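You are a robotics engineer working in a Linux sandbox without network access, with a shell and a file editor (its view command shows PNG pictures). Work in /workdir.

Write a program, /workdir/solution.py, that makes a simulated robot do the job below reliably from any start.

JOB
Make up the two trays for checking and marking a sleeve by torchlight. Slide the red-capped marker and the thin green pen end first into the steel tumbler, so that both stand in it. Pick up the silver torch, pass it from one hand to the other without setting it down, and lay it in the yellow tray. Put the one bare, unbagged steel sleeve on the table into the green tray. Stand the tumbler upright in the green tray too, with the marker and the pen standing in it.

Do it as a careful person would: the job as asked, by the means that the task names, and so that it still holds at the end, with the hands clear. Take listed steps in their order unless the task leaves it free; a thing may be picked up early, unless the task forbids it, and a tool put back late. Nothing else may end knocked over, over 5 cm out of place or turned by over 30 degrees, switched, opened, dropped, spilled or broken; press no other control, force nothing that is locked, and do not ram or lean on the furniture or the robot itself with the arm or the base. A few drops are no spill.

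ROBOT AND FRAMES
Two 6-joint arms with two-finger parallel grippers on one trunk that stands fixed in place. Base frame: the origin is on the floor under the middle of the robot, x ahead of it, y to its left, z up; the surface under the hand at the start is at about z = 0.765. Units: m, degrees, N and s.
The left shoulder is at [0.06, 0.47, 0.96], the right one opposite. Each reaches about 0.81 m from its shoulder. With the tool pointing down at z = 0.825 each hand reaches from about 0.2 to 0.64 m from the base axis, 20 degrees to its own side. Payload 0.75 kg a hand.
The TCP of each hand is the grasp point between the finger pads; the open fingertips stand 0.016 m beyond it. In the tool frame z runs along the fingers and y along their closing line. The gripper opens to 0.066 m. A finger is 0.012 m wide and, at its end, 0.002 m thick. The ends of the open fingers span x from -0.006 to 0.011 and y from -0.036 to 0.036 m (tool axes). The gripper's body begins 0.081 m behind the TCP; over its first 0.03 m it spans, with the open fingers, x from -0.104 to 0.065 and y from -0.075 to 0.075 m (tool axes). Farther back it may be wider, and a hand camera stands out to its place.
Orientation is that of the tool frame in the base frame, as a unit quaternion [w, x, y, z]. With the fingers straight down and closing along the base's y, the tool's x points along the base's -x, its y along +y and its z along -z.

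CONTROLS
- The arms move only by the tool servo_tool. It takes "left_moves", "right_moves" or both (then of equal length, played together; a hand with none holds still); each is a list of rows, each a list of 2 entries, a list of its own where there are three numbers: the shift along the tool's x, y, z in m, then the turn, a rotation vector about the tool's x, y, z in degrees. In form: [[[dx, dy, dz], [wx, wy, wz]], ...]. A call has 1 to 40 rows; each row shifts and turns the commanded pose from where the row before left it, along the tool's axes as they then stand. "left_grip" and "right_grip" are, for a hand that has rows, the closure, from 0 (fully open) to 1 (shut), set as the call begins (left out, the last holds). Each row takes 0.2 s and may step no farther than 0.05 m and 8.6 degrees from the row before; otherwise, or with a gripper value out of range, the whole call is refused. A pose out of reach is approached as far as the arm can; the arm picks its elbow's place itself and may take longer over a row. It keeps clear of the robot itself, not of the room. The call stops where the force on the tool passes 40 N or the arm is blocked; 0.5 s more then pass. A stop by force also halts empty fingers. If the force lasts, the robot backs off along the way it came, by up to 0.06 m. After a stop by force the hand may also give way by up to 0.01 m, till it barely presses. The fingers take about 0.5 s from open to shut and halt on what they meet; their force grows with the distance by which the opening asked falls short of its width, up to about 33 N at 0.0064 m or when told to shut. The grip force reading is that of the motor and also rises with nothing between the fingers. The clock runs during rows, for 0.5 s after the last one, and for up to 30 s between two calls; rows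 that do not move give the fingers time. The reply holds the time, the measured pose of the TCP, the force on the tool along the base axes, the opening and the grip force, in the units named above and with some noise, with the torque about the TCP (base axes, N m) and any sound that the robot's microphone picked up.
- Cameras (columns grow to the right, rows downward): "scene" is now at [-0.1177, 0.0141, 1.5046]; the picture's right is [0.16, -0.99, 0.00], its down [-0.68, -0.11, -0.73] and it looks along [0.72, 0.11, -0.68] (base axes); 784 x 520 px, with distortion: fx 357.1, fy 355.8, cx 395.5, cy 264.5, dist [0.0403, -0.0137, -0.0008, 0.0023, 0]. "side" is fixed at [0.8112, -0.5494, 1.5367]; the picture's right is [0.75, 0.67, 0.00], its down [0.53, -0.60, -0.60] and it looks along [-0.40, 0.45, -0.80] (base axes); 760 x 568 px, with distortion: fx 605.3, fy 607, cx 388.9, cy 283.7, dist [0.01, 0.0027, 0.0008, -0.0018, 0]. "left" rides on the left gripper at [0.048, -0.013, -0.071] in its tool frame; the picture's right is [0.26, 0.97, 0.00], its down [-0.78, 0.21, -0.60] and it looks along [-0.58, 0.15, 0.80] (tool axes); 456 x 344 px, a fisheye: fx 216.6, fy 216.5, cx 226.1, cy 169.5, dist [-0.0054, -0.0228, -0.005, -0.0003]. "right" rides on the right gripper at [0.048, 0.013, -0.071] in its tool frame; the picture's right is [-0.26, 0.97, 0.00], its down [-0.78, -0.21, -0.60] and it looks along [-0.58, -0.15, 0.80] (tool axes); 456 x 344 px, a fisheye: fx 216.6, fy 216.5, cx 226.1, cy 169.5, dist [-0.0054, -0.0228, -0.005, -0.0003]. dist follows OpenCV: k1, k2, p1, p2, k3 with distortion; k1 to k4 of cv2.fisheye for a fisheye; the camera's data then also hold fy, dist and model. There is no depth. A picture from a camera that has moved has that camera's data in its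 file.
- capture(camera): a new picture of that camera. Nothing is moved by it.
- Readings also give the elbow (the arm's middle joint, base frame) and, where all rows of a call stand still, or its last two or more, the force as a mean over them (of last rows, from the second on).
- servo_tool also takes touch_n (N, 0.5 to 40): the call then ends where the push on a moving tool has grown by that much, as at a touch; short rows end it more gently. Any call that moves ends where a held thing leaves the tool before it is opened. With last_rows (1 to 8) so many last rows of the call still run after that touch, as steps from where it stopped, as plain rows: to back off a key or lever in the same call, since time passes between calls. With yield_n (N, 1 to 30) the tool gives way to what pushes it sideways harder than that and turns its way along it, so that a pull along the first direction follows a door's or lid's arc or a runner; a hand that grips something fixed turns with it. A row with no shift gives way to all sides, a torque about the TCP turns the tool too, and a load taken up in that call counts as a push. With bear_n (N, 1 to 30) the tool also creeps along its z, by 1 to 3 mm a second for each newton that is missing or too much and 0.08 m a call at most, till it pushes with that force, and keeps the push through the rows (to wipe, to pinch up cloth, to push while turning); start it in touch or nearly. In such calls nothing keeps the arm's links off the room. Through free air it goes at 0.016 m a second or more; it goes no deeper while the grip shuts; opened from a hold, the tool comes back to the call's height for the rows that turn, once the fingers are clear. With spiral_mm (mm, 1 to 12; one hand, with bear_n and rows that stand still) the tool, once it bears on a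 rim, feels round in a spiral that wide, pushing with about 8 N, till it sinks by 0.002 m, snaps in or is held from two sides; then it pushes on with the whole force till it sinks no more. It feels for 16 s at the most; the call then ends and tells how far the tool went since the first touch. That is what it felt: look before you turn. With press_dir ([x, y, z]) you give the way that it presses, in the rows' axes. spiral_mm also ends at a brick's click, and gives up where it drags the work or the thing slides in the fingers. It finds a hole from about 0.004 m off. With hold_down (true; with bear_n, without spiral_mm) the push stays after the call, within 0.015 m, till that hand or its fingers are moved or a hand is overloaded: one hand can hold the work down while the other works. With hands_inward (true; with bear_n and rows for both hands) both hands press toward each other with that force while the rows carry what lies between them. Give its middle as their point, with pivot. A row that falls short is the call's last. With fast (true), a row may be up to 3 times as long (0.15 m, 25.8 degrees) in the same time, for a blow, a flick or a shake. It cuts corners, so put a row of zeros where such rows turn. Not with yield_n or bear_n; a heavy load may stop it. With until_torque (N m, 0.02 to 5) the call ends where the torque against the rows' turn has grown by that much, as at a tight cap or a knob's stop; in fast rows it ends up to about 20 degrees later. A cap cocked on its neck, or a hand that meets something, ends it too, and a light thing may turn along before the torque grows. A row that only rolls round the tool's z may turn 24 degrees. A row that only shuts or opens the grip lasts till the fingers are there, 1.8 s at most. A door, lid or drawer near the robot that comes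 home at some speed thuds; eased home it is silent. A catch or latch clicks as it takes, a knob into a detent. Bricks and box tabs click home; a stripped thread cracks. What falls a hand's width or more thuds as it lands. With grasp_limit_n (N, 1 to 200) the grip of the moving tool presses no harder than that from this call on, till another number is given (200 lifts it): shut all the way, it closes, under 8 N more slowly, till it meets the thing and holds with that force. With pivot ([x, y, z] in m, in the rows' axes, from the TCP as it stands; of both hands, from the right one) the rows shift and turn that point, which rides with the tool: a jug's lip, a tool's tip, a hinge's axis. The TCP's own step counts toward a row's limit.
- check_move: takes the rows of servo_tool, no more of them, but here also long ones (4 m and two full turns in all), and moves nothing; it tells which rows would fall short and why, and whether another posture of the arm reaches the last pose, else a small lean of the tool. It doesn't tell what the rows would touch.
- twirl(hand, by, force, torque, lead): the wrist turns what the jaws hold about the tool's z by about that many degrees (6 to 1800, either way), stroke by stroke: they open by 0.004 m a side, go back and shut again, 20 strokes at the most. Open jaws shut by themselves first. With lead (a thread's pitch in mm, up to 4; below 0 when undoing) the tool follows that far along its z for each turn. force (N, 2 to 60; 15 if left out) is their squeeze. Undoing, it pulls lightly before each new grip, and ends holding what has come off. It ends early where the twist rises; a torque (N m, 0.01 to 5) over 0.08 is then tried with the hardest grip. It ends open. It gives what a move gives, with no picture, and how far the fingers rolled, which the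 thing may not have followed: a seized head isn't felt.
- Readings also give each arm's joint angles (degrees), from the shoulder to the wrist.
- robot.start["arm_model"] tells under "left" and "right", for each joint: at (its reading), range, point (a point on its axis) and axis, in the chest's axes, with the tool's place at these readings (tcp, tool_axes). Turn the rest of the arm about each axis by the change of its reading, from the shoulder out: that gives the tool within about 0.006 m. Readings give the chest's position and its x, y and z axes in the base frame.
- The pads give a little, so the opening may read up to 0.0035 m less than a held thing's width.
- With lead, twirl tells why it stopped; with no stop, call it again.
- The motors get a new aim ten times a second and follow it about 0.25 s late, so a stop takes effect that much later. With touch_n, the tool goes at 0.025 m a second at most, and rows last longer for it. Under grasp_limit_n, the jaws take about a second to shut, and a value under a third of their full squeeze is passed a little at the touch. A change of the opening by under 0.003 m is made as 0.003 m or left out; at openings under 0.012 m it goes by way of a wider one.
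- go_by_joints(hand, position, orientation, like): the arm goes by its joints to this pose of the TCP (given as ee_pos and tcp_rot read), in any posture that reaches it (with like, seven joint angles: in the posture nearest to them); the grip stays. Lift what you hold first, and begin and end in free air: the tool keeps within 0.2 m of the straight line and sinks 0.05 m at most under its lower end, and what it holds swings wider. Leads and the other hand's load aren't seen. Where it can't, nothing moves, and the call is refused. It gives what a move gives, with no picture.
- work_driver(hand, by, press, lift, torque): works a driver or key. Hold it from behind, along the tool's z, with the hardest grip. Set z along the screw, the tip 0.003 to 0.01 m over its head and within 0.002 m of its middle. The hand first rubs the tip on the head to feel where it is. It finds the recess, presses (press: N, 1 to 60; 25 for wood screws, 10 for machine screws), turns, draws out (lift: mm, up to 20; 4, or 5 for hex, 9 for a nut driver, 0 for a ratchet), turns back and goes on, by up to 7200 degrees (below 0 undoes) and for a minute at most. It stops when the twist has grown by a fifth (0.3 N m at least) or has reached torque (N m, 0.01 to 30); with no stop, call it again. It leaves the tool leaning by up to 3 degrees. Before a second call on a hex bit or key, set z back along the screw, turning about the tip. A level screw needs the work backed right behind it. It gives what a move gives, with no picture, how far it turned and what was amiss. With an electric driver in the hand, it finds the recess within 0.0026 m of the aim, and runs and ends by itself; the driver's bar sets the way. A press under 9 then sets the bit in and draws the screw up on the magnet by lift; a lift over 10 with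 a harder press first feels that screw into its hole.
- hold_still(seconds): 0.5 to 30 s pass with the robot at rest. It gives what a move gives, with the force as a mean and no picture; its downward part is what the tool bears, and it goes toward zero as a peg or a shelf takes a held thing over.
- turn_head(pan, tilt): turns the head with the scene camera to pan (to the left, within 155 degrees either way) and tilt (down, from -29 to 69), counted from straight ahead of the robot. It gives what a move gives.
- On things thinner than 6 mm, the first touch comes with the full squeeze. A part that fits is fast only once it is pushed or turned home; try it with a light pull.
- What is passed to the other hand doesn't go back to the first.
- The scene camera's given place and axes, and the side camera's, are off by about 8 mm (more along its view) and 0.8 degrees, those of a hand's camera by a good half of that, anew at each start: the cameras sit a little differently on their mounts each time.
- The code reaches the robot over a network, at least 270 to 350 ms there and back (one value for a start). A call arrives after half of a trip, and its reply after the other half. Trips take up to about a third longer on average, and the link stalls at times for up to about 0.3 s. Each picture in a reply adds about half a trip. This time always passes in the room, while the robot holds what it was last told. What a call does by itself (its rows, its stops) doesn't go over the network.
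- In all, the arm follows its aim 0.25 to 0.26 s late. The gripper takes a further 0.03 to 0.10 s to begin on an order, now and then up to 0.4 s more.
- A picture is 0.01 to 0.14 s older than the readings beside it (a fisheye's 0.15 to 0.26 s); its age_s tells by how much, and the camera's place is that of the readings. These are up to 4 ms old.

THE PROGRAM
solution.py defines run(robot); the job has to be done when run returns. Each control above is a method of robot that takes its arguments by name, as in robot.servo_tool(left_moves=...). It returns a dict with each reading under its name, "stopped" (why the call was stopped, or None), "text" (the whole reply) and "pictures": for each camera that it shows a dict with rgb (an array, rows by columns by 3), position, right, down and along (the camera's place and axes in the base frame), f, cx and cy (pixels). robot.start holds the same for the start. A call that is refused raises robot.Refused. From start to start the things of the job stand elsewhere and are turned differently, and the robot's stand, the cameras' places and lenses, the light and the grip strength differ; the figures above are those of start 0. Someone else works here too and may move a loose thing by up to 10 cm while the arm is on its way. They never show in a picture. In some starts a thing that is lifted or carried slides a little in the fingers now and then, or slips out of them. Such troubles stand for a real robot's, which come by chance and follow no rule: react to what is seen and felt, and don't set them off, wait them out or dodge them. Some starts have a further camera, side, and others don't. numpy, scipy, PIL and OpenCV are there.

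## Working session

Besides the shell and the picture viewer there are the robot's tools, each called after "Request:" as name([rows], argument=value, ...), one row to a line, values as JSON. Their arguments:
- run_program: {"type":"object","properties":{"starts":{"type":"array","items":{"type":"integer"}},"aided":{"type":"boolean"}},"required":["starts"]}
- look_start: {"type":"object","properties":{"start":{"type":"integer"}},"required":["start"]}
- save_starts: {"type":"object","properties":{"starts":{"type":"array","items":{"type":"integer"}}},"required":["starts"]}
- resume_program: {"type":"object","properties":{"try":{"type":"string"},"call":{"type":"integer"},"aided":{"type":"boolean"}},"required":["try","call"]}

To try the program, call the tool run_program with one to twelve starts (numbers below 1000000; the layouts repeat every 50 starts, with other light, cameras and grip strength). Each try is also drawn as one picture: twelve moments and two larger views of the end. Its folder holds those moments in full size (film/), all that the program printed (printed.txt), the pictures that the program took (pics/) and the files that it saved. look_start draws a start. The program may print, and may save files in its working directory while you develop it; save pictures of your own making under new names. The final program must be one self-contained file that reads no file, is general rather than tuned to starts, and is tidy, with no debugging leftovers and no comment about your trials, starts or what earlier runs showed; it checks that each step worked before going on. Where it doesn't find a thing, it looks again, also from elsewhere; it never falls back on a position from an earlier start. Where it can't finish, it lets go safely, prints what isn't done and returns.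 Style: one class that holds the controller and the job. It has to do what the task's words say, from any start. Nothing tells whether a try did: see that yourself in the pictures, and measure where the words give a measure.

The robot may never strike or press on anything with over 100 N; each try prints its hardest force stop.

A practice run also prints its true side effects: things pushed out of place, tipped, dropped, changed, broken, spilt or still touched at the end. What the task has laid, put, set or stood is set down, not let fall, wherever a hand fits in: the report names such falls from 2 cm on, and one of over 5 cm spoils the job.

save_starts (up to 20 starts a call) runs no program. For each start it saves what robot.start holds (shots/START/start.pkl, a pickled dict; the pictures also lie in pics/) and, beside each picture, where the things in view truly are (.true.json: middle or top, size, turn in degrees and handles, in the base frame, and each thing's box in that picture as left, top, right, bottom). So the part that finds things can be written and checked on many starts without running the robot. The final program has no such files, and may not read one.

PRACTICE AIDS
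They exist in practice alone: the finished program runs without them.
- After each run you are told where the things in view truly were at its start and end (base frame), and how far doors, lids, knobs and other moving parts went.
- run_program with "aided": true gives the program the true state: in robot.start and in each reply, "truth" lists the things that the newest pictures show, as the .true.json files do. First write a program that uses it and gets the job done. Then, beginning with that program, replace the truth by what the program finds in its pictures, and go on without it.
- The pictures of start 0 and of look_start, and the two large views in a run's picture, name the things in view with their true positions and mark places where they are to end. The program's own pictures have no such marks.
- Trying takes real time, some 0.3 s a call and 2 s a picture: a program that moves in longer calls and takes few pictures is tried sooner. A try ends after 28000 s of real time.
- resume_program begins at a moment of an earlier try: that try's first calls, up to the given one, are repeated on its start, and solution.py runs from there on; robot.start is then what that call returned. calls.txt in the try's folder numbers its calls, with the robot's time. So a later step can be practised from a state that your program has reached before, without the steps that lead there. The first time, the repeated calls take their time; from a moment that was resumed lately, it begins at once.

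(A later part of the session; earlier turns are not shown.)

```bash
cd /workdir; sed -n 1,520p src/e_job.py
```

```text
# --------------------------------------------------------------------- job

GOALS = {"marker": "tumbler", "pen": "tumbler", "torch": "yellow tray", "sleeve": "green tray", "tumbler": "green tray"}
MIDDLE, ANYWHERE, OTHER_HAND = "middle of the table", "nearest free place", "other hand"
STEPS_A_THING = 20
PARKED = {hand: pose(SHOULDER[hand] + (0.22, 0, 0.10), DOWN) for hand in HANDS}
HEAD_VIEWS = ((0, 48), (-25, 52), (25, 52))
WORK_X, WORK_Y, STORE_X = (0.285, 0.76), (-0.8, 0.8), 0.67
PLATFORM_X, PLATFORM_Z = 0.18, 0.84
# Standard deviations of twists: the error of the head's camera; that of a hand at its usual place,
# which comes from offsets of the joints; the rest of it, which wanders with the posture.
HEAD_ERROR = np.r_[0.008, 0.008, 0.008, [1.0 * DEG] * 3]
HAND_ERROR = np.r_[0.0022, 0.0022, 0.0022, [2.8 * DEG] * 3]
HAND_DRIFT = np.r_[0.003, 0.003, 0.003, [0.7 * DEG] * 3]
MOUNT_ERROR = np.r_[0.0045, 0.0035, 0.0045, [0.4 * DEG] * 3]
MODEL_ERROR = np.r_[0.001, 0.001, 0.001, [1.2 * DEG] * 3]


class Setback(Exception):
    """A move or a step did not work; it may on another go."""


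class Job:
    """The controller of both arms, what it knows of the table, and the steps of the job."""

    def __init__(self, robot):
        self.robot, self.reading = robot, robot.start
        self.lag = {hand: (LAG_RISING + LAG_FALLING) / 2 for hand in HANDS}
        self.mount, self.last_posture = {}, {hand: self.posture(hand) for hand in HANDS}
        # The filter's state: the head's error twist, each arm's joint offsets and error twist,
        # and each thing's x, y and yaw.
        doubts = {"scene": np.diag(HEAD_ERROR), **dict.fromkeys(SHAPES, np.eye(3))}
        for hand in HANDS:
            usual = sway(hand, joints(hand, pose(SHOULDER[hand] + (0.43, 0, -0.01), DOWN)))
            doubts[hand] = block_diag(np.linalg.solve(usual, np.diag(HAND_ERROR)), np.diag(HAND_DRIFT))
        ends = np.cumsum([len(doubt) for doubt in doubts.values()])
        self.part = {name: np.arange(end - len(doubts[name]), end) for name, end in zip(doubts, ends)}
        self.state = np.zeros(ends[-1])
        self.cov = block_diag(*(doubt @ doubt.T for doubt in doubts.values()))
        self.resting = set()    # things whose place on the table or in a tray is known
        self.held = {}          # thing: its hand, its pose in the tool's frame, the opening that frees it, its goals
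        self.standing = {}      # pen: its pose in the tumbler's frame
        self.evidence = {name: np.zeros(len(STANCES[name])) for name in PENS}
        self.blocked = {name: [] for name in GOALS}    # places on a thing where the fingers met something else
        self.missed = {name: [] for name in SHAPES}    # places where a close look did not find a thing
        self.relayed, self.checked = set(), set()      # things set down half way; things seen at their goal
        self.tipped, self.torch_taker = False, None

    # ------------------------------------------------------- what is where

    def read_pose(self, hand):
        w, *xyz = self.reading[f"{hand}_tcp_rot"]
        return pose(self.reading[f"{hand}_ee_pos"], Rotation.from_quat([*xyz, w]).as_matrix())

    def posture(self, hand):
        return joints(hand, self.read_pose(hand))

    def reached(self, hand, angles):
        """Where the tool truly is when the joints read these angles, as far as the errors are known."""
        offsets, twist = self.state[self.part[hand]].reshape(2, 6)
        return twisted(forward(hand, angles + offsets), twist)

    def angles(self, hand, poses):
        """The readings of the joints at which the tool truly has these poses."""
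        offsets, twist = self.state[self.part[hand]].reshape(2, 6)
        return joints(hand, twisted(poses, -twist)) - offsets

    def tool(self, hand):
        return self.reached(hand, self.posture(hand))

    def opening(self, hand):
        return self.reading[f"{hand}_grip_width"]

    def load(self, hand):
        return next((name for name, hold in self.held.items() if hold.hand == hand), None)

    def is_tipped(self, name):
        return name == "tumbler" and self.tipped

    def form(self, name):
        return TIPPED_TUMBLER if self.is_tipped(name) else SHAPES[name]

    def known(self):
        placed = {*self.resting, *self.held}
        return [name for name in SHAPES if name in placed or name in self.standing and "tumbler" in placed]

    def tray_under(self, point):
        return next((tray for tray in TRAYS if tray in self.resting
                     and (abs(carry(inverse(self.pose_of(tray)), point[None])[0, :2]) < TRAY_FOOT).all()), None)

    def pose_of(self, name):
        if name in self.held:
            return self.tool(self.held[name].hand) @ self.held[name].pose
        if name in self.standing:
            return self.pose_of("tumbler") @ self.standing[name]
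        x, y, yaw = self.state[self.part[name]]
        raised = name not in TRAYS and self.tray_under(vec(x, y, TABLE)) is not None
        return resting(self.form(name), x, y, yaw, TABLE + TRAY_FLOOR * raised)

    def skin(self, name):
        """Points on a thing and on all that stands in it, in its own frame."""
        contents = [carry(at, SHAPES[pen].skin) for pen, at in self.standing.items() if name == "tumbler"]
        return np.vstack([SHAPES[name].skin, *contents])

    def note_resting(self, name, at, doubt):
        """Start a thing's place afresh, within doubt metres of that pose."""
        if name == "tumbler":
            self.tipped = bool(at[2, 2] < 0.5)
            self.standing = {} if self.tipped else self.standing
        part, heading = self.part[name], at[:2, 2 if self.form(name).period == 360 else 0]
        self.state[part] = *at[:2, 3], np.arctan2(heading[1], heading[0])
        self.cov[part], self.cov[:, part] = 0, 0
        self.cov[part, part] = np.array([doubt, doubt, 10 * doubt]) ** 2
        self.resting.add(name)

    def note_dropped(self, hand):
        """What the hand held has slipped out: it is expected under where it was."""
        name = self.load(hand)
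        if name:
            self.note_resting(name, self.pose_of(name), 0.005)
            del self.held[name]
            self.stir()

    def note_missed(self, name):
        """A close look has not found a thing at its place."""
        if name in self.resting:
            self.missed[name].append(self.pose_of(name)[:3, 3])
            self.resting.remove(name)

    def is_in(self, name, goal):
        """Whether all of a thing that is lower than the rim of that tray or tumbler is inside it."""
        skin = carry(inverse(self.pose_of(goal)) @ self.pose_of(name), SHAPES[name].skin)
        low = skin[skin[:, 2] < SHAPES[goal].walls[-1, 0] - 0.01, :2]
        return bool(np.all(abs(low) < np.add(TRAY_RIM, 0.003) if goal in TRAYS else np.hypot(*low.T) < 0.042))

    def is_done(self, name):
        goal = GOALS[name]
        if name in PENS:
            return name in self.standing
        if self.is_tipped(name) or not ({name, goal} <= self.resting and self.is_in(name, goal)):
            return False
        if name == "sleeve":
            leaves_room = abs((inverse(self.pose_of(goal)) @ self.pose_of(name))[0, 3]) > 0.02
            return leaves_room or self.is_done("tumbler")
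        return name != "torch" or self.torch_taker is not None

    # ------------------------------------------------------------- looking

    def calibrate(self, hand):
        """Find how the hand's camera sits on its mount from where it sees the open fingers."""
        view = analyse(self.robot.start["pictures"][hand])
        view.pose = inverse(self.read_pose(hand)) @ view.pose
        fingers = fit(view, OPEN_FINGERS, np.eye(4), np.diag(MOUNT_ERROR))
        self.mount[hand] = inverse(fingers.pose) @ view.pose if fingers.score > 0.6 else view.pose

    def drift(self, hand):
        """Forget as much of a hand's error twist as its arm has moved."""
        posture, part = self.posture(hand), self.part[hand][6:]
        kept = np.exp(-0.005 - np.linalg.norm((posture - self.last_posture[hand]) * (1, 1, 1, 0.5, 0.5, 0.3)) / 3)
        self.state[part] *= kept
        self.cov[part] *= kept
        self.cov[:, part] *= kept
        self.cov[part, part] += (1 - kept ** 2) * HAND_DRIFT ** 2
        self.last_posture[hand] = posture

    def aim(self, view):
        """Give the view its camera's pose, as far as the errors are known."""
        if view.camera in HANDS:
            view.pose = self.tool(view.camera) @ self.mount[view.camera]
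        else:
            view.pose = twisted(camera_pose(view.lens), self.state[self.part["scene"]])

    def link(self, view, carrier, point):
        """The twist of a point that rides with the head or a hand, for each change of the filter's state."""
        link, part = np.zeros((6, len(self.state))), self.part[carrier]
        link[:, part[-6:]] = np.eye(6)
        if carrier in HANDS:
            link[:, part[:6]] = sway(carrier, self.posture(carrier) + self.state[part[:6]])
        origin = self.tool(carrier) if carrier in HANDS else view.pose
        link[:3] += np.cross(link[3:].T, point - origin[:3, 3]).T
        return link

    def uncover(self, view, name, searching=False):
        """Mark the part of the view in which neither hands nor nearer things hide this thing.
        A search leaves out all other things but the trays; that for the green pen, the green tray too."""
        def away(thing):
            return np.linalg.norm(carry(self.pose_of(thing), SHAPES[thing].skin).mean(0) - view.pose[:3, 3])

        placed = {*self.resting, *self.held}
        view.free = view.clear.copy()
        for thing in placed - {name, *TRAYS}:
            if searching or away(thing) < away(name) + 0.1 * (name in TRAYS):
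                hide(view, carry(self.pose_of(thing), self.skin(thing) if thing in self.held else SHAPES[thing].skin))
        if searching and name in self.standing:
            hide(view, carry(self.pose_of("tumbler"), np.vstack([0.06 * circle(12) + z * UP for z in (0.1, 0.145)])))
        if name == "pen" and name not in self.held and "green tray" in placed:
            hide(view, carry(self.pose_of("green tray"), SHAPES["green tray"].skin))

    def take_view(self, camera):
        view = analyse(self.robot.capture(camera=camera)["pictures"][camera])
        view.camera = camera
        for hand in HANDS:
            self.drift(hand)
        self.aim(view)
        for hand in HANDS:
            for side, sections in itertools.product((-1, 1), (np.s_[:32], np.s_[28:])):
                hide(view, carry(self.tool(hand), finger_points(side, self.opening(hand))[sections]))
            if hand != camera:
                hide(view, carry(self.tool(hand), HAND_BODY))
        view.clear = view.free
        return view

    def sight(self, view, name, leeway=1.0, least=0.5):
        """Fit a thing near its known place, at rest or in the other hand, and let the filter learn from it."""
        at, form, hold = self.pose_of(name), self.form(name), self.held.get(name)
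        link = -self.link(view, view.camera, at[:3, 3])
        if hold:
            link += self.link(view, hold.hand, at[:3, 3])
        else:
            link[[0, 1, 5], self.part[name]] = 1
        depth = 0.012 * (at[:3, 3] - view.pose[:3, 3])
        doubt = link @ self.cov @ link.T + np.diag(((2.5 if hold else 1) * MODEL_ERROR) ** 2)
        doubt[:3, :3] += np.outer(depth, depth)
        found = fit(view, form, at, leeway * np.linalg.cholesky(doubt).T, 0.25 if hold else least)
        if found.score < form.sure or found.strain > 4.5:
            return False
        gain = self.cov @ link.T @ np.linalg.inv(np.eye(6) + found.info @ doubt)
        self.state += gain @ found.pull
        self.cov -= gain @ found.info @ link @ self.cov
        self.cov = (self.cov + self.cov.T) / 2
        self.aim(view)
        return True

    def best_fit(self, view, name, form):
        """The best sure fit of a shape on the table, as far as the view shows it well, or only around the
        thing's known place; or None. The steel things beyond STORE_X are stock."""
        step, farthest = 0.008 + 0.004 * (name in TRAYS), STORE_X if name in ("sleeve", "tumbler") else WORK_X[1]
        x, y = grid(np.arange(WORK_X[0], farthest, step), np.arange(*WORK_Y, step))
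        points = vec(x, y, TABLE + 0.012)
        near = np.linalg.norm(points - view.pose[:3, 3], axis=1) < (0.42 if view.camera in HANDS else 1.3)
        if name in self.resting:
            near &= np.linalg.norm((points - self.pose_of(name)[:3, 3])[:, :2], axis=1) < 0.13
        near &= promising(view, form, points)
        yaws = np.arange(0, form.period, 12) * DEG if form.period else self.state[self.part[name][2:]]
        place, yaw = grid(np.flatnonzero(near), yaws)
        least = 0.85 if name == "tumbler" else 0.65
        fits = search(view, form, resting(form, x[place], y[place], yaw), step, least) if near.any() else []
        for found, missed in itertools.product(fits, self.missed[name]):
            found.score -= 0.08 * (np.linalg.norm(found.pose[:3, 3] - missed) < 0.035)
        fits = [found for found in fits
                if found.share > least - 0.1 and found.score > form.sure and found.pose[0, 3] > WORK_X[0]]
        return max(fits, key=lambda found: found.score, default=None)

    def discover(self, view, name):
        """Search the view for a thing. A tumbler that does not stand near its known place may lie there."""
        self.uncover(view, name, searching=True)
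        found = self.best_fit(view, name, SHAPES[name] if name == "tumbler" and self.standing else SHAPES[name].sought)
        if not found and name == "tumbler" and name in self.resting and (self.tipped or view.camera not in HANDS):
            found = self.best_fit(view, name, TIPPED_TUMBLER.sought)
        if not found:
            return False
        self.standing.pop(name, None)
        self.note_resting(name, found.pose, 0.02)
        return self.sight(view, name, 0.1)

    def fit_held(self, view, name, seat, play, least):
        """Fit a held thing near that seat in the tool's frame, with that play about the tool's origin."""
        tool = self.tool(self.held[name].hand)
        spread = np.kron(np.eye(2), tool[:3, :3].T) * np.reshape(play, (6, 1))
        spread[:, :3] += np.cross(spread[:, 3:], tool[:3, :3] @ seat[:3, 3])
        found = fit(view, self.form(name), tool @ seat, spread, least)
        return Record(seat=inverse(tool) @ found.pose, score=found.score * (found.strain < 4.5), strain=found.strain)

    def sight_held(self, view, name):
        """Fit a thing in the fingers. It may have slid or swung there; if by much, that has to show clearly."""
        hold, least = self.held[name], max(0.9 * self.share(view, name), 0.25)
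        settled, slipped = (self.fit_held(view, name, hold.seat, play, least) for play in hold.grasps.play)
        slipped.score -= 0.08 + 0.015 * slipped.strain ** 2
        found = max(settled, slipped, key=lambda found: found.score)
        hold.seen = found.score > (0.32 if name == "torch" else self.form(name).sure)
        if hold.seen:
            hold.pose = found.seat
        return hold.seen

    def has_swung(self, name):
        """Look with the head whether a rod has swung about the pads, too far for the camera of its hand."""
        hold, view = self.held[name], self.take_view("scene")
        seats = pose(0 * UP, about_y(np.arange(10) * 36 * DEG)) @ hold.seat
        fits = [self.fit_held(view, name, seat, SWING_PLAY, 0.7) for seat in seats]
        found = max(fits, key=lambda found: found.score)
        swung = found.score > max(fits[0].score + 0.05, SHAPES[name].sought.sure)
        if swung:
            hold.pose = found.seat
        return swung

    def sight_standing(self, view, name):
        """Weigh the stances of a pen in the tumbler, by what shows above the rim and through the mouth.
        Gives whether the pen shows there."""
        tumbler = self.pose_of("tumbler")
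        points, places, votes = stripe_votes(view, name, tumbler @ STANCES[name])
        points, eye = carry(inverse(tumbler), points), carry(inverse(tumbler), view.pose[None, :3, 3])[0]
        part = (TUMBLER_HEIGHT - points[..., 2:]) / np.maximum(eye[2] - points[..., 2:], 1e-3)
        shown = (part[..., 0] < 0) | (np.linalg.norm((points + part * (eye - points))[..., :2], axis=-1) < 0.033)
        view.free = view.clear.copy()
        if name == "pen" and "marker" in self.standing:
            hide(view, carry(self.pose_of("marker"), SHAPES["marker"].skin), 1)
        score = (votes * shown * sample(view.free, places)).sum(1)
        stands = score.max() > STANDS[name] * (0.6 if name in self.standing else 1)
        if stands or name in self.standing:
            self.evidence[name] = np.maximum(self.evidence[name] - self.evidence[name].max(), -2.5) + score
            upturned = STANCES[name][:, 2, 2] * self.standing.get(name, 0 * DOWN)[2, 2] < 0
            self.standing[name] = STANCES[name][(self.evidence[name] - 4 * upturned).argmax()]
        return stands

    def stir(self):
        """The pens in the tumbler may have been moved: earlier views count for little."""
        self.evidence = {name: 0.3 * evidence for name, evidence in self.evidence.items()}

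    def look(self, camera, *wanted):
        """Take a picture and better the places of all that it shows. Gives the names of what is seen."""
        view, seen, missing = self.take_view(camera), set(), []
        for name, hold in self.held.items():
            self.uncover(view, name)
            if self.sight_held(view, name) if hold.hand == camera else name in wanted and self.sight(view, name):
                seen.add(name)
        for name in SHAPES:
            if name in self.resting:
                if name in wanted:
                    self.cov[self.part[name], self.part[name]] += np.array([0.003, 0.003, 0.03]) ** 2
                self.uncover(view, name)
                share = self.share(view, name)
                if share > 0.35 and self.sight(view, name):
                    seen.add(name)
                elif share > 0.8 or name in wanted:
                    missing.append(name)
            elif name in wanted and name not in (*self.held, *PENS):
                missing.append(name)
        seen.update([name for name in missing if self.discover(view, name)])
        for name in PENS:
            if name not in (*self.resting, *self.held):
                stands = "tumbler" in seen and not self.tipped and self.sight_standing(view, name)
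                if name in wanted and self.discover(view, name) or stands:
                    seen.add(name)
        return seen

    def share(self, view, name):
        at = self.pose_of(name)
        if view.camera in HANDS and np.linalg.norm(at[:3, 3] - view.pose[:3, 3]) > 0.42:
            return 0
        return agreement(view, self.form(name), at[None])[1][0]

    def is_gone(self, hand, name):
        """Whether a thing of which the hand's camera should see a fair part is missing from its place."""
        view = self.take_view(hand)
        self.uncover(view, name)
        return self.share(view, name) > 0.25 and not self.sight(view, name, least=0.25)

    def inspect(self, hand, name, near, *also):
        """Look at a thing from a pose that differs from near no more than a good view needs, and
        from a second one if it or the things also wanted do not show. Gives the names of what is seen."""
        lens, load, steps = self.robot.start["pictures"][hand], self.load(hand), np.arange(-3, 4) * 0.04
        pitches = (-20, -10, 0, 10, 20) if load == "tumbler" else (-20, 0, 20, 40)
        x, y, z, pitch = grid(steps, steps, steps[1:-1], DEG * np.array(pitches))
        poses = shifted(near, vec(x, y, z)) @ pose(0 * UP, about_y(pitch))
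        blank = Record(lens=lens, pose=self.mount[hand], free=lens_mask(lens))
        for side in (-1, 1):
            hide(blank, finger_points(side, self.opening(hand)), 8)
        if load:
            hide(blank, carry(self.held[load].pose, self.skin(load)), 8)
        points = carry(inverse(poses @ self.mount[hand]) @ self.pose_of(name), self.skin(name))
        hidden = 1 - sample(blank.free, pixels(lens, points)).mean(1)
        far = np.maximum(np.linalg.norm(points.mean(1), axis=1) - 0.27, 0)
        arm = joint_cost(self.angles(hand, poses))
        costs = 8 * np.sqrt(x * x + y * y + z * z) + 1.2 * abs(pitch) + 10 * far + 0.3 * arm + IMPOSSIBLE * (arm > IMPOSSIBLE)
        costs += 2 * hidden + 10 * np.maximum(hidden - 0.4, 0) + 15 * np.maximum(z, 0) if load and name in TRAYS else 6 * hidden
        seen = set()
        for _ in range(2):
            best, _ = cheapest(costs, lambda some: self.passing_cost(hand, poses[some]), 40)
            if best is None or {name, *also} <= seen:
                break
            self.travel(hand, poses[best])
            seen |= self.look(hand, name, *also)
            costs += 4 * (np.linalg.norm((poses - poses[best])[:, :3, 3], axis=1) < 0.09)
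        return seen

    def overlook(self, name):
        """Look down on the place of a thing with the nearer hand. Gives the names of what is seen."""
        place = self.pose_of(name)[:3, 3]
        hand = "left" if place[1] > 0 else "right"
        x, y, _ = place - SHOULDER[hand]
        axes = about_z(np.arctan2(y, x))
        self.park(other(hand))
        near = pose(SHOULDER[hand] + axes @ (min(np.hypot(x, y) - 0.06, 0.46), 0, 0), axes @ DOWN)
        return self.inspect(hand, "tumbler" if name in self.standing else name, near, name)

    def look_round(self, names, pan, tilt):
        """Look with the head, past the parked hands. Gives the names of what is seen."""
        for hand in HANDS:
            self.park(hand)
        if np.abs(np.subtract(self.reading["head pan, tilt"], (pan, tilt))).max() > 1:
            self.reading = self.robot.turn_head(pan=pan, tilt=tilt)
            self.cov[self.part["scene"], self.part["scene"]] += (HEAD_ERROR / 2) ** 2
        return self.look("scene", *names)

    def locate(self, *names):
        """See where these things are: with the head; with a hand where they were; then all over
        the table with the head and the hands. Gives the set of those that are not found.
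        While the tumbler lies tipped, pens are not sought: they may be in it."""
        lost = set(names) - self.look_round(names, *HEAD_VIEWS[0])
        lost -= {*PENS} if self.tipped else set()
        for name in self.known():
            if name in lost:
                lost -= self.overlook(name)
        self.resting -= lost
        for pan, tilt in HEAD_VIEWS:
            if lost:
                lost -= self.look_round(lost, pan, tilt)
        for hand, swing in itertools.product(HANDS, (55, 25, -5)):
            if lost:
                self.park(other(hand))
                axes = about_z(swing * DEG * (1 if hand == "right" else -1))
                self.travel(hand, pose(SHOULDER[hand] + axes @ (0.38, 0, 0.05), axes @ DOWN))
                lost -= self.look(hand, *lost)
        return lost

    # -------------------------------------------------------------- moving

    def room(self, hand, points, skip):
        """The least distance from each set of points to the other hand and to the things not skipped."""
        room = np.full(points.shape[:-1], 0.05)
        low, high = points.reshape(-1, 3).min(0) - 0.16, points.reshape(-1, 3).max(0) + 0.16
        for name in self.known():
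            at = self.pose_of(name)
            if name not in skip and not (name in self.standing and "tumbler" in skip) \
                    and (low < at[:3, 3]).all() and (at[:3, 3] < high).all():
                room = np.minimum(room, distance(name, at, points) + 0.004 * (name in self.standing))
        partner = self.tool(other(hand))
        if (low - 0.1 < partner[:3, 3]).all() and (partner[:3, 3] < high + 0.1).all():
            tree = cKDTree(carry(partner, hand_points(self.opening(other(hand)))))
            room = np.minimum(room, tree.query(points, distance_upper_bound=0.06)[0] - 0.005)
        return room.min(-1)

    def hand_room(self, hand, poses, gap, skip=()):
        """The room around the hand at these poses; its fingertips may touch the table."""
        local = hand_points(gap)
        points = carry(poses, local)
        height = points[..., 2] - TABLE + np.maximum(0.013 - 0.6 * (TIP_Z - local[..., 2]), 0)
        platform = np.maximum(points[..., 0] - PLATFORM_X, points[..., 2] - PLATFORM_Z)
        room = np.minimum(self.room(hand, points, skip), np.minimum(height, platform).min(-1))
        for pen in self.standing if "tumbler" in {*self.known()} - {*skip} else ():
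            room = np.minimum(room, body_distance(carry(inverse(poses) @ self.pose_of(pen), PEN_AXIS)).min(-1) - 0.004)
        return room

    def passing_cost(self, hand, poses):
        """The cost of bringing the hand, as it is and with its load, through these poses.
        Wherever pens might lean out of the tumbler is better avoided too."""
        name, points = self.load(hand), carry(poses, hand_points(self.opening(hand)))
        room = self.hand_room(hand, poses, self.opening(hand), [name])
        if name:
            load = carry(poses @ self.held[name].pose, self.skin(name))
            room = np.minimum.reduce([room, self.room(hand, load, [name]), load[..., 2].min(-1) - TABLE])
            points = np.concatenate([points, load], -2)
        cost = pinch_cost(room, 0.03)
        if self.standing and "tumbler" in self.resting:
            x, y, z = np.moveaxis(points - self.pose_of("tumbler")[:3, 3], -1, 0)
            cost = cost + 2 * np.clip(1 - np.maximum(np.hypot(x, y) - 0.052, z - 0.14).min(-1) / 0.015, 0, 1)
        return cost

    def reach_cost(self, hand, stations, load=None):
        """The cost for the arm of passing each row of tool poses in turn. The sleeve is heavy for a stretched arm."""
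        angles = self.angles(hand, stations)
        burden = (load == "sleeve") * np.clip((64 - angles[..., 2] / DEG) / 3, 0, 4) ** 2
        return (joint_cost(angles) + burden).max(-1) + 2 * (np.diff(angles, axis=-2)[..., 3:] ** 2).sum((-1, -2))

    def command(self, hand, aims, gap=None):
        """Send the rows that lead the commanded pose through these joint angles."""
        rows = np.stack(row_steps(forward(hand, aims)), 1).round(6).tolist()
        grip = {} if gap is None else {f"{hand}_grip": float(np.clip(1 - gap / WIDEST, 0, 1))}
        for first in range(0, len(rows), 40):
            try:
                self.reading = self.robot.servo_tool(**{f"{hand}_moves": rows[first:first + 40]}, **grip)
            except self.robot.Refused as refusal:
                raise Setback(f"a move of the {hand} hand was refused: {refusal}") from refusal
            if self.reading["stopped"]:
                self.lag[hand] = (LAG_RISING + LAG_FALLING) / 2
                if "left the tool" in self.reading["stopped"]:
                    self.note_dropped(hand)
                raise Setback(f"the {hand} hand was {self.reading['stopped']}")

    def set_grip(self, hand, gap):
        self.command(hand, np.tile(self.posture(hand), (2, 1)), gap)

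    def follow(self, hand, via, pace, gap=None):
        """Move through these joint angles, easing in and out, by pace metres a row at most.
        Each joint's command leads it by its lag. Gives the last command."""
        path = between(np.vstack([self.posture(hand), via]), np.linspace(0, 1, 300))
        aims = [path[0] - self.lag[hand]]
        for angles, step in zip(path[1:], np.diff(path, axis=0)):
            settled = np.where(step > 0, LAG_RISING, LAG_FALLING)
            self.lag[hand] = settled + (self.lag[hand] - settled) * np.exp(-abs(step) / (0.06 * DEG))
            aims.append(angles - self.lag[hand])
        shifts, turns = row_steps(forward(hand, np.array(aims)))
        rows = np.maximum(np.linalg.norm(shifts, axis=1) / pace, np.linalg.norm(turns, axis=1) / 7.5)
        marks = np.r_[0, np.cumsum(rows)]
        eased = marks[-1] * (1 - np.cos(np.linspace(0, np.pi, int(marks[-1] * np.pi / 2) + 3))) / 2
        self.command(hand, between(np.array(aims), eased, marks), gap)
        return aims[-1]

    def slide(self, hand, goal, pace=0.015, gap=None):
        """Move the tool to a pose along a straight line."""
        start = self.tool(hand)
        twist = np.r_[goal[:3, 3] - start[:3, 3], turn_of(goal[:3, :3] @ start[:3, :3].T)]
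        via = self.angles(hand, twisted(start, np.linspace(0, 1, 11)[:, None] * twist))
        if np.abs(np.diff(via, axis=0)).max() > 25 * DEG:
            raise Setback(f"the {hand} wrist cannot follow the line")
        return self.follow(hand, via[1:], pace, gap)

    def press(self, hand, goal, way, beyond, pace):
```

```bash
cd /workdir; sed -n 521,1100p src/e_job.py
```

```text
        """Slide to a pose and that far beyond it along the way, then take the push off again.
        Gives how far short of the pose the tool has stayed."""
        aimed = self.slide(hand, shifted(goal, beyond * way), pace)
        short = (goal - self.tool(hand))[:3, 3] @ way
        if short + beyond > 0.003:
            self.command(hand, np.linspace(aimed, self.posture(hand) - self.lag[hand], 4))
        return short

    def travel(self, hand, goal, gap=None):
        """Move the tool to a pose through free air, rising no higher than it takes to keep clear."""
        ends = np.stack([self.tool(hand), goal])
        upward = UP + 0.3 * unit((SHOULDER[hand] - ends[:, :3, 3]) * (1, 1, 0))
        routes = []
        for top in (0, 0.86, 0.89, 0.92, 0.95, 0.98, 1.02, 1.06):
            raised = shifted(ends, np.maximum(top - ends[:, 2, 3], 0)[:, None] * upward)
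            via = self.angles(hand, np.stack([ends[0], *raised, ends[1]]))
            path = between(via, np.r_[np.linspace(0, 1, 6), np.linspace(1, 2, 30), np.linspace(2, 3, 6)] / 3)
            poses = self.reached(hand, path)
            steps = np.linalg.norm(np.diff(poses[:, :3, 3], axis=0), axis=1) + 0.03 * abs(np.diff(path, axis=0)).max(1)
            cost = steps @ (1 + 4 * self.passing_cost(hand, poses[1:])) + 0.03 * joint_cost(via).sum()
            routes.append((cost, top, via))
        self.follow(hand, min(routes)[2][1:], 0.03 if self.load(hand) else 0.04, gap)

    def park(self, hand):
        if not self.is_parked(hand):
            self.travel(hand, PARKED[hand])
        if not self.load(hand) and self.opening(hand) < WIDEST - 0.004:
            self.set_grip(hand, WIDEST)

    def is_parked(self, hand):
        return alike(self.tool(hand), PARKED[hand], 0.05, 30 * DEG)

    def draw_in(self, hand):
        """Park from the start, before the table is known: in towards the shoulder first, then round."""
        start, parked = self.posture(hand), joints(hand, PARKED[hand])
        self.follow(hand, [np.r_[start[0], parked[1:5], start[5]], parked], 0.04, WIDEST)

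    # ------------------------------------------------------------ planning

    def targets_in_tumbler(self, name):
        """Poses in which a pen may be let go in the tumbler. It goes in where there is most room;
        the first leans outwards enough to sink against the rim, and so leaves room for the second."""
        tumbler = self.pose_of("tumbler")
        entries = np.vstack([0 * UP, *(radius * circle(16) for radius in (0.007, 0.014, 0.020))])
        ways = 0.4 * entries + 0.15 * UP
        paths = carry(tumbler, 0.75 * entries[:, None] + np.linspace(0.33, 1, 12)[:, None] * ways[:, None])
        rooms = [distance(thing, self.pose_of(thing), paths).min(1) for thing in ("tumbler", *self.standing)]
        best = np.min(rooms, 0).argmax()
        leans = (4, 9, 13, 17) if self.standing else (9, 12, 16)
        towards, lean, end = grid(np.arange(24) * 15 * DEG, DEG * np.array(leans), (-1, 1))
        foot, rise = 0.75 * entries[best], tumbler[:3, :3] @ ways[best]
        cost = (0.3 if self.standing else 1.2) * (1 - np.cos(towards + self.state[self.part["tumbler"][2]]))
        if not self.standing:
            foot = vec(np.cos(towards), np.sin(towards), 0) * (0.019 - 0.093 * np.tan(lean))[:, None]
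            rise, cost = 0.115 * UP, cost + 10 * (lean - lean.min())
        return Record(poses=tumbler @ in_tumbler(name, foot, towards, lean, end), cost=cost, rise=rise)

    def targets_in_middle(self, name):
        """Poses on the free table that both hands reach. A tipped tumbler is stood up there; failing that,
        it is laid with its mouth towards the robot, from where it can be."""
        x, y, yaw, lying = grid(np.arange(0.38, 0.52, 0.025), np.arange(-6, 7) * 0.025, np.arange(12) * 30 * DEG,
                                np.arange(1 + self.is_tipped(name)))
        poses = np.where(lying[:, None, None], resting(self.form(name), x, y, yaw), resting(SHAPES[name], x, y, yaw))
        points = carry(poses, SHAPES[name].skin)
        cost = 25 * (np.hypot(x - SHOULDER["left"][0], abs(y) + SHOULDER["left"][1]) - 0.56)
        for thing in self.resting - {name}:
            margin = 0.11 if thing == "tumbler" else 0.05
            cost += pinch_cost(distance(thing, self.pose_of(thing), points).min(1), margin)
        cost += IMPOSSIBLE * np.array([self.tray_under(at[:3, 3]) is not None for at in poses])
        best = np.argsort(cost + IMPOSSIBLE * lying * (np.cos(yaw) > -0.8))[:240]
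        onward = self.onward_cost(name, poses[best]) if name in PENS and "tumbler" in self.resting else 8 * lying[best]
        return Record(poses=poses[best], cost=cost[best] + onward, rise=0.055 * UP)

    def targets(self, name, goal):
        """Poses in which a thing may be set down at a goal, their costs, and the way up from them."""
        form, rise = SHAPES[name], 0.055 * UP
        if goal == "tumbler":
            return self.targets_in_tumbler(name)
        if goal == MIDDLE:
            return self.targets_in_middle(name)
        if name == "torch":
            aside, yaw, roll = grid((-0.02, -0.01, 0, 0.01, 0.02), (0, np.pi), np.arange(48) * 7.5 * DEG)
            poses = resting(form, 0, aside, yaw, TRAY_FLOOR) @ pose(0 * UP, about_z(roll))
            return Record(poses=self.pose_of(goal) @ poses, cost=15 * abs(aside), rise=rise)
        side, shift, yaw = grid((-1, 1), (0, 0.009) if name == "tumbler" else (0,), np.arange(24) * 15 * DEG)
        along, cost = side * (0.042 + shift), 150 * shift
        if name == "sleeve":
            far_end = carry(self.pose_of(goal), vec(-along, 0, 0))
            reach = np.min([np.linalg.norm((far_end - at)[:, :2], axis=1) for at in SHOULDER.values()], 0)
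            cost = 20 * np.maximum(reach - 0.55, 0)
        return Record(poses=self.pose_of(goal) @ resting(form, along, 0, yaw, TRAY_FLOOR), cost=cost, rise=rise)

    def onward_cost(self, name, poses):
        """The least cost for an arm of taking a thing from each of these poses to its goal."""
        grasps, targets = GRASPS[name], self.targets(name, GOALS[name])
        ends = poses[:, None] @ grasps.poses
        stations = np.stack([backed(ends, 0.07), ends], 2)
        costs = [grasps.cost + self.reach_cost(hand, stations) + self.put_costs(hand, name, targets, grasps.poses)[0].min(1)
                 for hand in HANDS]
        return np.minimum(np.min(costs, (0, 2)), 8)

    def put_costs(self, hand, name, targets, grips):
        """The arm's cost for each grip (rows) at each target (columns), and the tool's poses there."""
        tools = targets.poses @ grips[:, None]
        costs = np.full(tools.shape[:2], IMPOSSIBLE)
        upright = tools[..., 2, 2] < (-0.7 if name == "torch" else 0)
        ends = tools[upright]
        stations = np.stack([shifted(ends, targets.rise), ends, backed(ends, 0.07)], 1)
        costs[upright] = self.reach_cost(hand, stations, name)
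        return costs + targets.cost, tools

    def plan_put(self, hand, name, goal, grips, gaps, grip_costs):
        """The best way to set a thing down with one of these grips, or None."""
        targets = self.targets(name, goal)
        costs, tools = self.put_costs(hand, name, targets, grips)
        costs += grip_costs[:, None] + self.detour(hand, tools) * (self.load(hand) == name)

        def crowding(some):
            grip, target = np.unravel_index(some, costs.shape)
            ends, rises = tools[grip, target], np.outer((0, 0.2, 0.5, 1), targets.rise)
            stations = np.stack([shifted(ends, rises[1]), ends, backed(ends, 0.02), backed(ends, 0.05)], 1)
            load = carry(shifted(targets.poses[target][:, None], rises), SHAPES[name].skin)
            cost = (pinch_cost(self.hand_room(hand, stations, gaps[grip][:, None], [name]).min(1), 0.012)
                    + pinch_cost(self.room(hand, load, [name]).min(1) + 0.002, 0.012))
            for pen in self.standing if goal == "tumbler" else ():
                axis = carry(inverse(stations[:, :2]) @ self.pose_of(pen), PEN_AXIS)
                cost += 3 * pinch_cost(fingers_distance(axis, 0.012).min((1, 2)) - 0.006, 0.022)
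            return cost

        best, cost = cheapest(costs.ravel(), crowding)
        if best is None:
            return None
        grip, target = np.unravel_index(best, costs.shape)
        return Record(hand=hand, cost=cost, grip=grip, end=tools[grip, target], rise=targets.rise)

    def detour(self, hand, poses):
        """A small cost for being far from the arm's present posture, so that plans stay put."""
        return 0.25 * np.abs(self.angles(hand, poses) - self.posture(hand)).sum(-1)

    def plan_pick(self, hand, name, goal):
        """The best grasp of a thing from which the hand can also set it down at the goal, or None."""
        grasps = TAKE_OVER if name in self.held else RIGHTING if self.is_tipped(name) else GRASPS[name]
        grips = grasps.poses
        if name in self.held:
            facing = inverse(self.held[name].pose)[:2, 2]
            grips = pose(0 * UP, about_z(np.arctan2(facing[1], facing[0]))) @ grips
        ends = self.pose_of(name) @ grips
        stations = np.stack([backed(ends, by) for by in (0.07, 0.05, 0.03, 0.012, 0)] + [shifted(ends, 0.05 * UP)], 1)
        costs = grasps.cost + self.reach_cost(hand, stations, name) + self.detour(hand, ends)
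        for place in self.blocked[name]:
            costs += 3 * (np.linalg.norm(grips[:, :3, 3] - place, axis=1) < 0.025)
        for pen, at in self.standing.items() if name == "tumbler" else ():
            between_pads = carry(grips, FINGER_CORNERS * (1, 0, 1))
            costs += pinch_cost(np.maximum(distance(pen, at, between_pads).min(1), 0), 0.022)
        some = np.flatnonzero(costs < IMPOSSIBLE)
        if len(some):
            costs[some] += pinch_cost(self.hand_room(hand, stations[some, :-1], grasps.gap[some, None]).min(1), 0.012)
        some = np.argsort(costs)[:min(120, (costs < IMPOSSIBLE).sum())]
        if not len(some):
            return None
        put = self.plan_put(hand, name, goal, grips[some], grasps.gap[some], costs[some]) \
            if goal != OTHER_HAND else Record(grip=0, cost=costs[some[0]])
        if put is None:
            return None
        best = some[put.grip]
        return Record(hand=hand, name=name, goal=goal, cost=put.cost, end=ends[best], grip=grips[best],
                      gap=grasps.gap[best], grasps=grasps)

    def plan_carry(self, name, goal, hands):
        """The best pick by any of these hands, or None."""
        plans = [self.plan_pick(hand, name, goal) for hand in hands]
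        return min(filter(None, plans), key=lambda plan: plan.cost, default=None)

    def plan_step(self, name):
        """The next pick for a thing: straight to its goal, or, if that is awkward, first to where
        both hands reach it. For a pen that lies there already, the tumbler is brought nearer. None if there is none."""
        goal, hands, carriers = GOALS[name], HANDS, HANDS
        if name == "torch" and self.torch_taker:
            hands = carriers = [self.torch_taker]
        elif name == "torch":
            goal, hands = OTHER_HAND, ["left" if self.pose_of(name)[1, 3] > self.pose_of(goal)[1, 3] else "right"]
        direct = None if self.is_tipped(name) else self.plan_carry(name, goal, hands)
        if direct and (direct.cost < AWKWARD or name in self.relayed):
            return direct
        if name in PENS and name in self.relayed and "tumbler" not in self.relayed:
            name = "tumbler"
        plan = self.plan_carry(name, MIDDLE, carriers)
        return direct if direct and (plan is None or plan.cost > direct.cost) else plan

    def plan_pass(self, giver):
        """The tool's pose in which the giver best offers the torch: low, level and in the clear."""
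        taker, hold = other(giver), self.held["torch"]
        facing = inverse(hold.pose)[:2, 2]
        own_roll = pose(0 * UP, about_z(np.arctan2(facing[1], facing[0])))
        x, y, z, yaw, back, roll = grid((0.36, 0.40, 0.44, 0.48), np.arange(-3, 4) * 0.04, (0.84, 0.88, 0.92, 0.97),
                                        DEG * np.array([-25, 0, 25]), (0, np.pi), DEG * np.array([-65, -50, 50, 65]))
        poses = pose(vec(x, y, z), about_z(yaw + back) @ about_y(np.pi / 2) @ about_z(roll))
        offers = poses @ inverse(own_roll) @ inverse(hold.pose)
        costs = 12 * (z - 0.84) + self.reach_cost(giver, np.stack([offers, backed(offers, 0.07)], 1))
        some = np.flatnonzero(costs < IMPOSSIBLE)
        takes = poses[some, None] @ TAKE_OVER.poses
        later = self.put_costs(taker, "torch", self.targets("torch", GOALS["torch"]), TAKE_OVER.poses)[0].min(1)
        taking = self.reach_cost(taker, np.stack([backed(takes, 0.07), takes], 2)) + TAKE_OVER.cost + later
        taking[takes[..., 2, 2] > -0.2] = IMPOSSIBLE
        takes = takes[np.arange(len(some)), taking.argmin(1)]

        def crowding(few):
            stations = np.stack([takes[few], backed(takes[few], 0.07)], 1)
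            return (pinch_cost(self.hand_room(taker, stations, WIDEST, ["torch"]).min(1), 0.03)
                    + self.passing_cost(giver, offers[some[few]])
                    + pinch_cost(self.hand_room(giver, backed(offers[some[few]], 0.06), WIDEST, ["torch"]), 0.02))

        best, _ = cheapest(costs[some] + taking.min(1), crowding) if len(some) else (None, None)
        if best is None:
            raise Setback("there is no room to pass the torch")
        return offers[some[best]]

    # --------------------------------------------------------------- steps

    def approach(self, hand, name, goal):
        """Close in on a thing, looking and planning anew, till a close look leaves the grasp as planned."""
        plan = self.plan_pick(hand, name, goal)
        for stand_off in (0.15, 0.065, 0.065, 0.065, 0.065)[name in self.held:]:
            if plan and name not in self.inspect(hand, name, backed(plan.end, stand_off)):
                self.note_missed(name)
                raise Setback(f"the {name} is not where it was")
            earlier, plan = plan, self.plan_pick(hand, name, goal)
            if plan is None:
                raise Setback(f"the {hand} hand finds no grasp of the {name}")
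            if stand_off < 0.1 and alike(earlier.end, plan.end, 0.03, 25 * DEG):
                return plan
        raise Setback(f"the {hand} hand does not get settled before the {name}")

    def grasp(self, hand, name, goal):
        """Close the fingers of an empty hand on a thing that is to go to the goal."""
        plan = self.approach(hand, name, goal)
        if not alike(self.tool(hand), backed(plan.end, 0.06), 0.025, 25 * DEG):
            self.set_grip(hand, plan.gap)
            self.travel(hand, backed(plan.end, 0.07))
        self.slide(hand, backed(plan.end, 0.035), 0.02, plan.gap)
        if self.press(hand, plan.end, plan.end[:3, 2], 0.003 * (name in PENS), 0.01) > 0.008:
            self.blocked[name].append(plan.grip[:3, 3])
            raise Setback(f"the {hand} hand met something before the {name}")
        self.stir()
        self.set_grip(hand, 0)
        least, most = plan.grasps.widths
        if self.opening(hand) > most:
            self.blocked[name].append(plan.grip[:3, 3])
        if not least <= self.opening(hand) <= most:
            raise Setback(f"the {hand} hand closed to {self.opening(hand):.3f} m on the {name}")
        seat = inverse(plan.grip)
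        self.held[name] = Record(hand=hand, grasps=plan.grasps, gap=plan.gap, seat=seat, pose=seat, seen=True,
                                 goal=goal, tries=0)
        self.resting.discard(name)
        self.checked.discard(name)

    def feels_load(self, hand):
        name = self.load(hand)
        return name and self.opening(hand) >= self.held[name].grasps.widths[0] and self.reading[f"{hand}_grasp_force"] > 5

    def check_hold(self, name):
        """Feel and look whether a thing is still in the fingers, and how it sits there."""
        hand = self.held[name].hand
        if not self.feels_load(hand):
            raise Setback(f"the {name} is no longer in the {hand} hand")
        self.look(hand)

    def lift(self, hand, height):
        """Raise the hand; a load makes the soft arm fall short at first."""
        goal = shifted(self.tool(hand), height * UP)
        for _ in range(3):
            if (goal - self.tool(hand))[2, 3] > 0.012:
                self.slide(hand, goal)

    def pick(self, plan):
        self.grasp(plan.hand, plan.name, plan.goal)
        self.lift(plan.hand, 0.05)
        self.check_hold(plan.name)

    def pass_torch(self):
        giver = self.held["torch"].hand
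        self.travel(giver, self.plan_pass(giver))
        self.check_hold("torch")
        self.grasp(other(giver), "torch", GOALS["torch"])
        self.torch_taker = other(giver)
        self.set_grip(giver, WIDEST)
        self.slide(giver, backed(self.tool(giver), 0.07))
        self.park(giver)
        self.check_hold("torch")

    def way_down(self, name, goal):
        """Poses of the tool from above the goal to where it lets go of its load. The torch only just fits
        its tray: one end goes in first and up to the wall, then the other is lowered."""
        hold = self.held[name]
        plan = self.plan_put(hold.hand, name, goal, inverse(hold.pose)[None], np.array([hold.gap]), np.zeros(1))
        if plan is None:
            raise Setback(f"the {hold.hand} hand finds no way to set the {name} down")
        if goal != "yellow tray":
            return shifted(plan.end, np.array([plan.rise, plan.rise - 0.012 * unit(plan.rise), 0 * UP]))
        torch, ways = plan.end @ hold.pose, []
        for along in np.outer((-1, 1), unit(torch[:3, 2] * (1, 1, 0))):
            low_end = pose(torch[:3, 3] + 0.08 * along, np.eye(3))
            tilted = low_end @ pose(0 * UP, turn(14 * DEG * np.cross(UP, along))) @ inverse(low_end) @ plan.end
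            shifts = np.outer((-0.012, -0.012, 0.013, 0.008), along) + np.outer((0.055, 0.013, 0.011, 0), UP)
            ways.append(shifted(np.stack([tilted, tilted, tilted, plan.end]), shifts))
        return min(ways, key=lambda way: self.reach_cost(hold.hand, way)
                   + pinch_cost(self.hand_room(hold.hand, way, hold.gap, [name]).min(), 0.012))

    def way_aside(self, name):
        """Poses of the tool, fingers down, that set its load on the nearest free place, however it sits in them.
        They follow an arc about the lowest point of a rod, so that one that hangs is drawn out flat."""
        hold = self.held[name]
        skin = carry(hold.pose, self.skin(name))
        aside, _, depth = skin[skin[:, 2].argmax()]
        depths = TIP_Z + max(depth - TIP_Z, 0) * (np.cos(np.linspace(0, np.pi / 2, 5)) if name in RODS else np.ones(1))
        asides = np.sign(aside) * np.sqrt(aside ** 2 + depths[0] ** 2 - depths ** 2)
        arc = pose(-vec(np.r_[aside, asides], 0, np.r_[depths[0] + 0.05, depths]), np.eye(3))
        x, y, yaw = grid(np.arange(0.36, 0.62, 0.03), np.arange(-15, 16) * 0.03, np.arange(8) * 45 * DEG)
        ways = pose(vec(x, y, TABLE), about_z(yaw) @ DOWN)[:, None] @ arc

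        def crowding(some):
            return (pinch_cost(self.hand_room(hold.hand, ways[some], hold.gap, [name]).min(1), 0.012)
                    + pinch_cost(self.room(hold.hand, carry(ways[some], skin), [name]).min(1), 0.05))

        best, _ = cheapest(self.reach_cost(hold.hand, ways) + self.detour(hold.hand, ways[:, 0]), crowding)
        if best is None:
            raise Setback(f"the {hold.hand} hand finds no free place for the {name}")
        return ways[best]

    def hover(self, name, goal):
        """Bring the held thing over a tray or the tumbler, looking on the way and once more from there.
        Gives the way down."""
        hand = self.held[name].hand
        way = self.way_down(name, goal)
        for looks_left in (2, 1, 0):
            expected = self.pose_of(goal)
            seen = self.inspect(hand, goal, way[0], name)
            if not {name, goal} <= seen or self.is_tipped(goal):
                raise Setback(f"the {hand} hand does not see the {name} and the {goal} as it expects")
            way, found = self.way_down(name, goal), self.pose_of(goal)
            if np.linalg.norm((found - expected)[:3, 3]) < 0.03 or not looks_left:
                self.travel(hand, way[0])
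                if not self.is_gone(hand, goal):
                    break
        return self.pose_of(goal) @ inverse(found) @ way

    def put(self, name, goal):
        """Set the held thing down at the goal; let go only when it is down and inside."""
        hold = self.held[name]
        if goal in SHAPES:
            way = self.hover(name, goal)
        else:
            way = self.way_aside(name) if goal == ANYWHERE else self.way_down(name, goal)
            self.travel(hold.hand, way[0])
        for station in way[1:-1]:
            self.slide(hold.hand, station, 0.012)
        short = self.press(hold.hand, way[-1], -UP, 0.003 * (name not in PENS), 0.012)
        if goal != ANYWHERE and short > (0.03 if goal == "tumbler" and hold.tries > 1 else 0.015):
            raise Setback(f"the {name} met something on its way down")
        if not self.feels_load(hold.hand) or goal in SHAPES and not self.is_in(name, goal):
            raise Setback(f"the {name} has not come down where it should")
        self.release(name, goal)

    def release(self, name, goal):
        at, hold = self.pose_of(name), self.held.pop(name)
        self.stir()
        if goal == "tumbler":
            self.standing[name] = inverse(self.pose_of(goal)) @ at
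            self.evidence[name] *= 0
        else:
            self.note_resting(name, at, 0.005)
        if goal == MIDDLE:
            self.relayed.add(name)
        self.set_grip(hold.hand, hold.gap)
        self.slide(hold.hand, backed(self.tool(hold.hand), 0.07))

    def carry_on(self, name):
        """Bring a held thing to where it is to go; if that fails twice, or it hangs, set it back on the table."""
        hold = self.held[name]
        hold.tries += 1
        goal = hold.goal if hold.tries <= 2 else MIDDLE if hold.tries == 3 else ANYWHERE
        if hold.tries > 1:
            self.locate(*{goal} & {*SHAPES})
            if name in RODS and not hold.seen and self.has_swung(name):
                goal = ANYWHERE
        if goal == OTHER_HAND:
            self.pass_torch()
        elif goal in SHAPES and goal not in self.resting:
            raise Setback(f"the {goal} is not found")
        else:
            self.put(name, goal)

    def advance(self, name):
        """Take the next step that brings a thing nearer to its goal, or see that it is there.
        Gives how many steps that counts for: a search in vain is not worth repeating often."""
        if self.tipped and GOALS[name] == "tumbler":
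            name = "tumbler"
        if self.held:
            self.carry_on(*self.held)
        elif self.locate(name, GOALS[name]):
            return STEPS_A_THING // 2
        elif self.is_done(name):
            self.checked.add(name)
        elif self.tipped and GOALS[name] == "tumbler":
            return 1
        elif plan := self.plan_step(name):
            self.pick(plan)
        else:
            print(f"Setback: neither hand can take the {name}.")
            if name not in self.overlook(name):
                self.note_missed(name)
            return STEPS_A_THING // 4
        return 1

    def recover(self, hand):
        """After a setback: lift what the hand still holds, or else ease the fingers and draw back."""
        name = self.load(hand)
        if self.feels_load(hand):
            lowest = carry(self.pose_of(name), SHAPES[name].skin)[:, 2].min()
            self.lift(hand, TABLE + (0.15 if name in RODS else 0.05) - lowest)
            return
        self.note_dropped(hand)
        if not self.is_parked(hand):
            self.set_grip(hand, self.opening(hand) + 0.02 * (self.reading[f"{hand}_grasp_force"] > 5))
            self.slide(hand, backed(self.tool(hand), 0.05))

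    def attempt(self, step, *arguments):
        """Gives what the step gives, or None after a setback."""
        try:
            return step(*arguments)
        except Setback as setback:
            print(f"Setback: {setback}.")
        for hand in HANDS:
            with contextlib.suppress(Setback):
                self.recover(hand)
        return None

    def undone(self):
        return [name for name in GOALS if name not in self.checked or not self.is_done(name)]

    def work(self, steps):
        """Always work at the first thing that is not seen done and has steps left; end with empty hands."""
        while names := [name for name in self.undone() if steps[name] > 0]:
            steps[names[0]] -= self.attempt(self.advance, names[0]) or 2
        for _ in range(STEPS_A_THING):
            if self.held:
                self.attempt(self.carry_on, *self.held)

    def run(self):
        for hand in HANDS:
            self.calibrate(hand)
        for hand in HANDS:
            self.attempt(self.draw_in, hand)
        self.attempt(self.locate, *SHAPES)
        steps = dict.fromkeys(GOALS, STEPS_A_THING)
        self.work(steps)
        self.checked -= self.attempt(self.locate, *SHAPES) or set()
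        self.work(steps)
        undone = self.undone()
        for hand in HANDS:
            self.attempt(self.park, hand)
        for name in undone:
            print(f"Not done: the {name} is not seen in the {GOALS[name]}.")
        if not undone:
            print("Done: both trays are made up.")


def run(robot):
    Job(robot).run()
```

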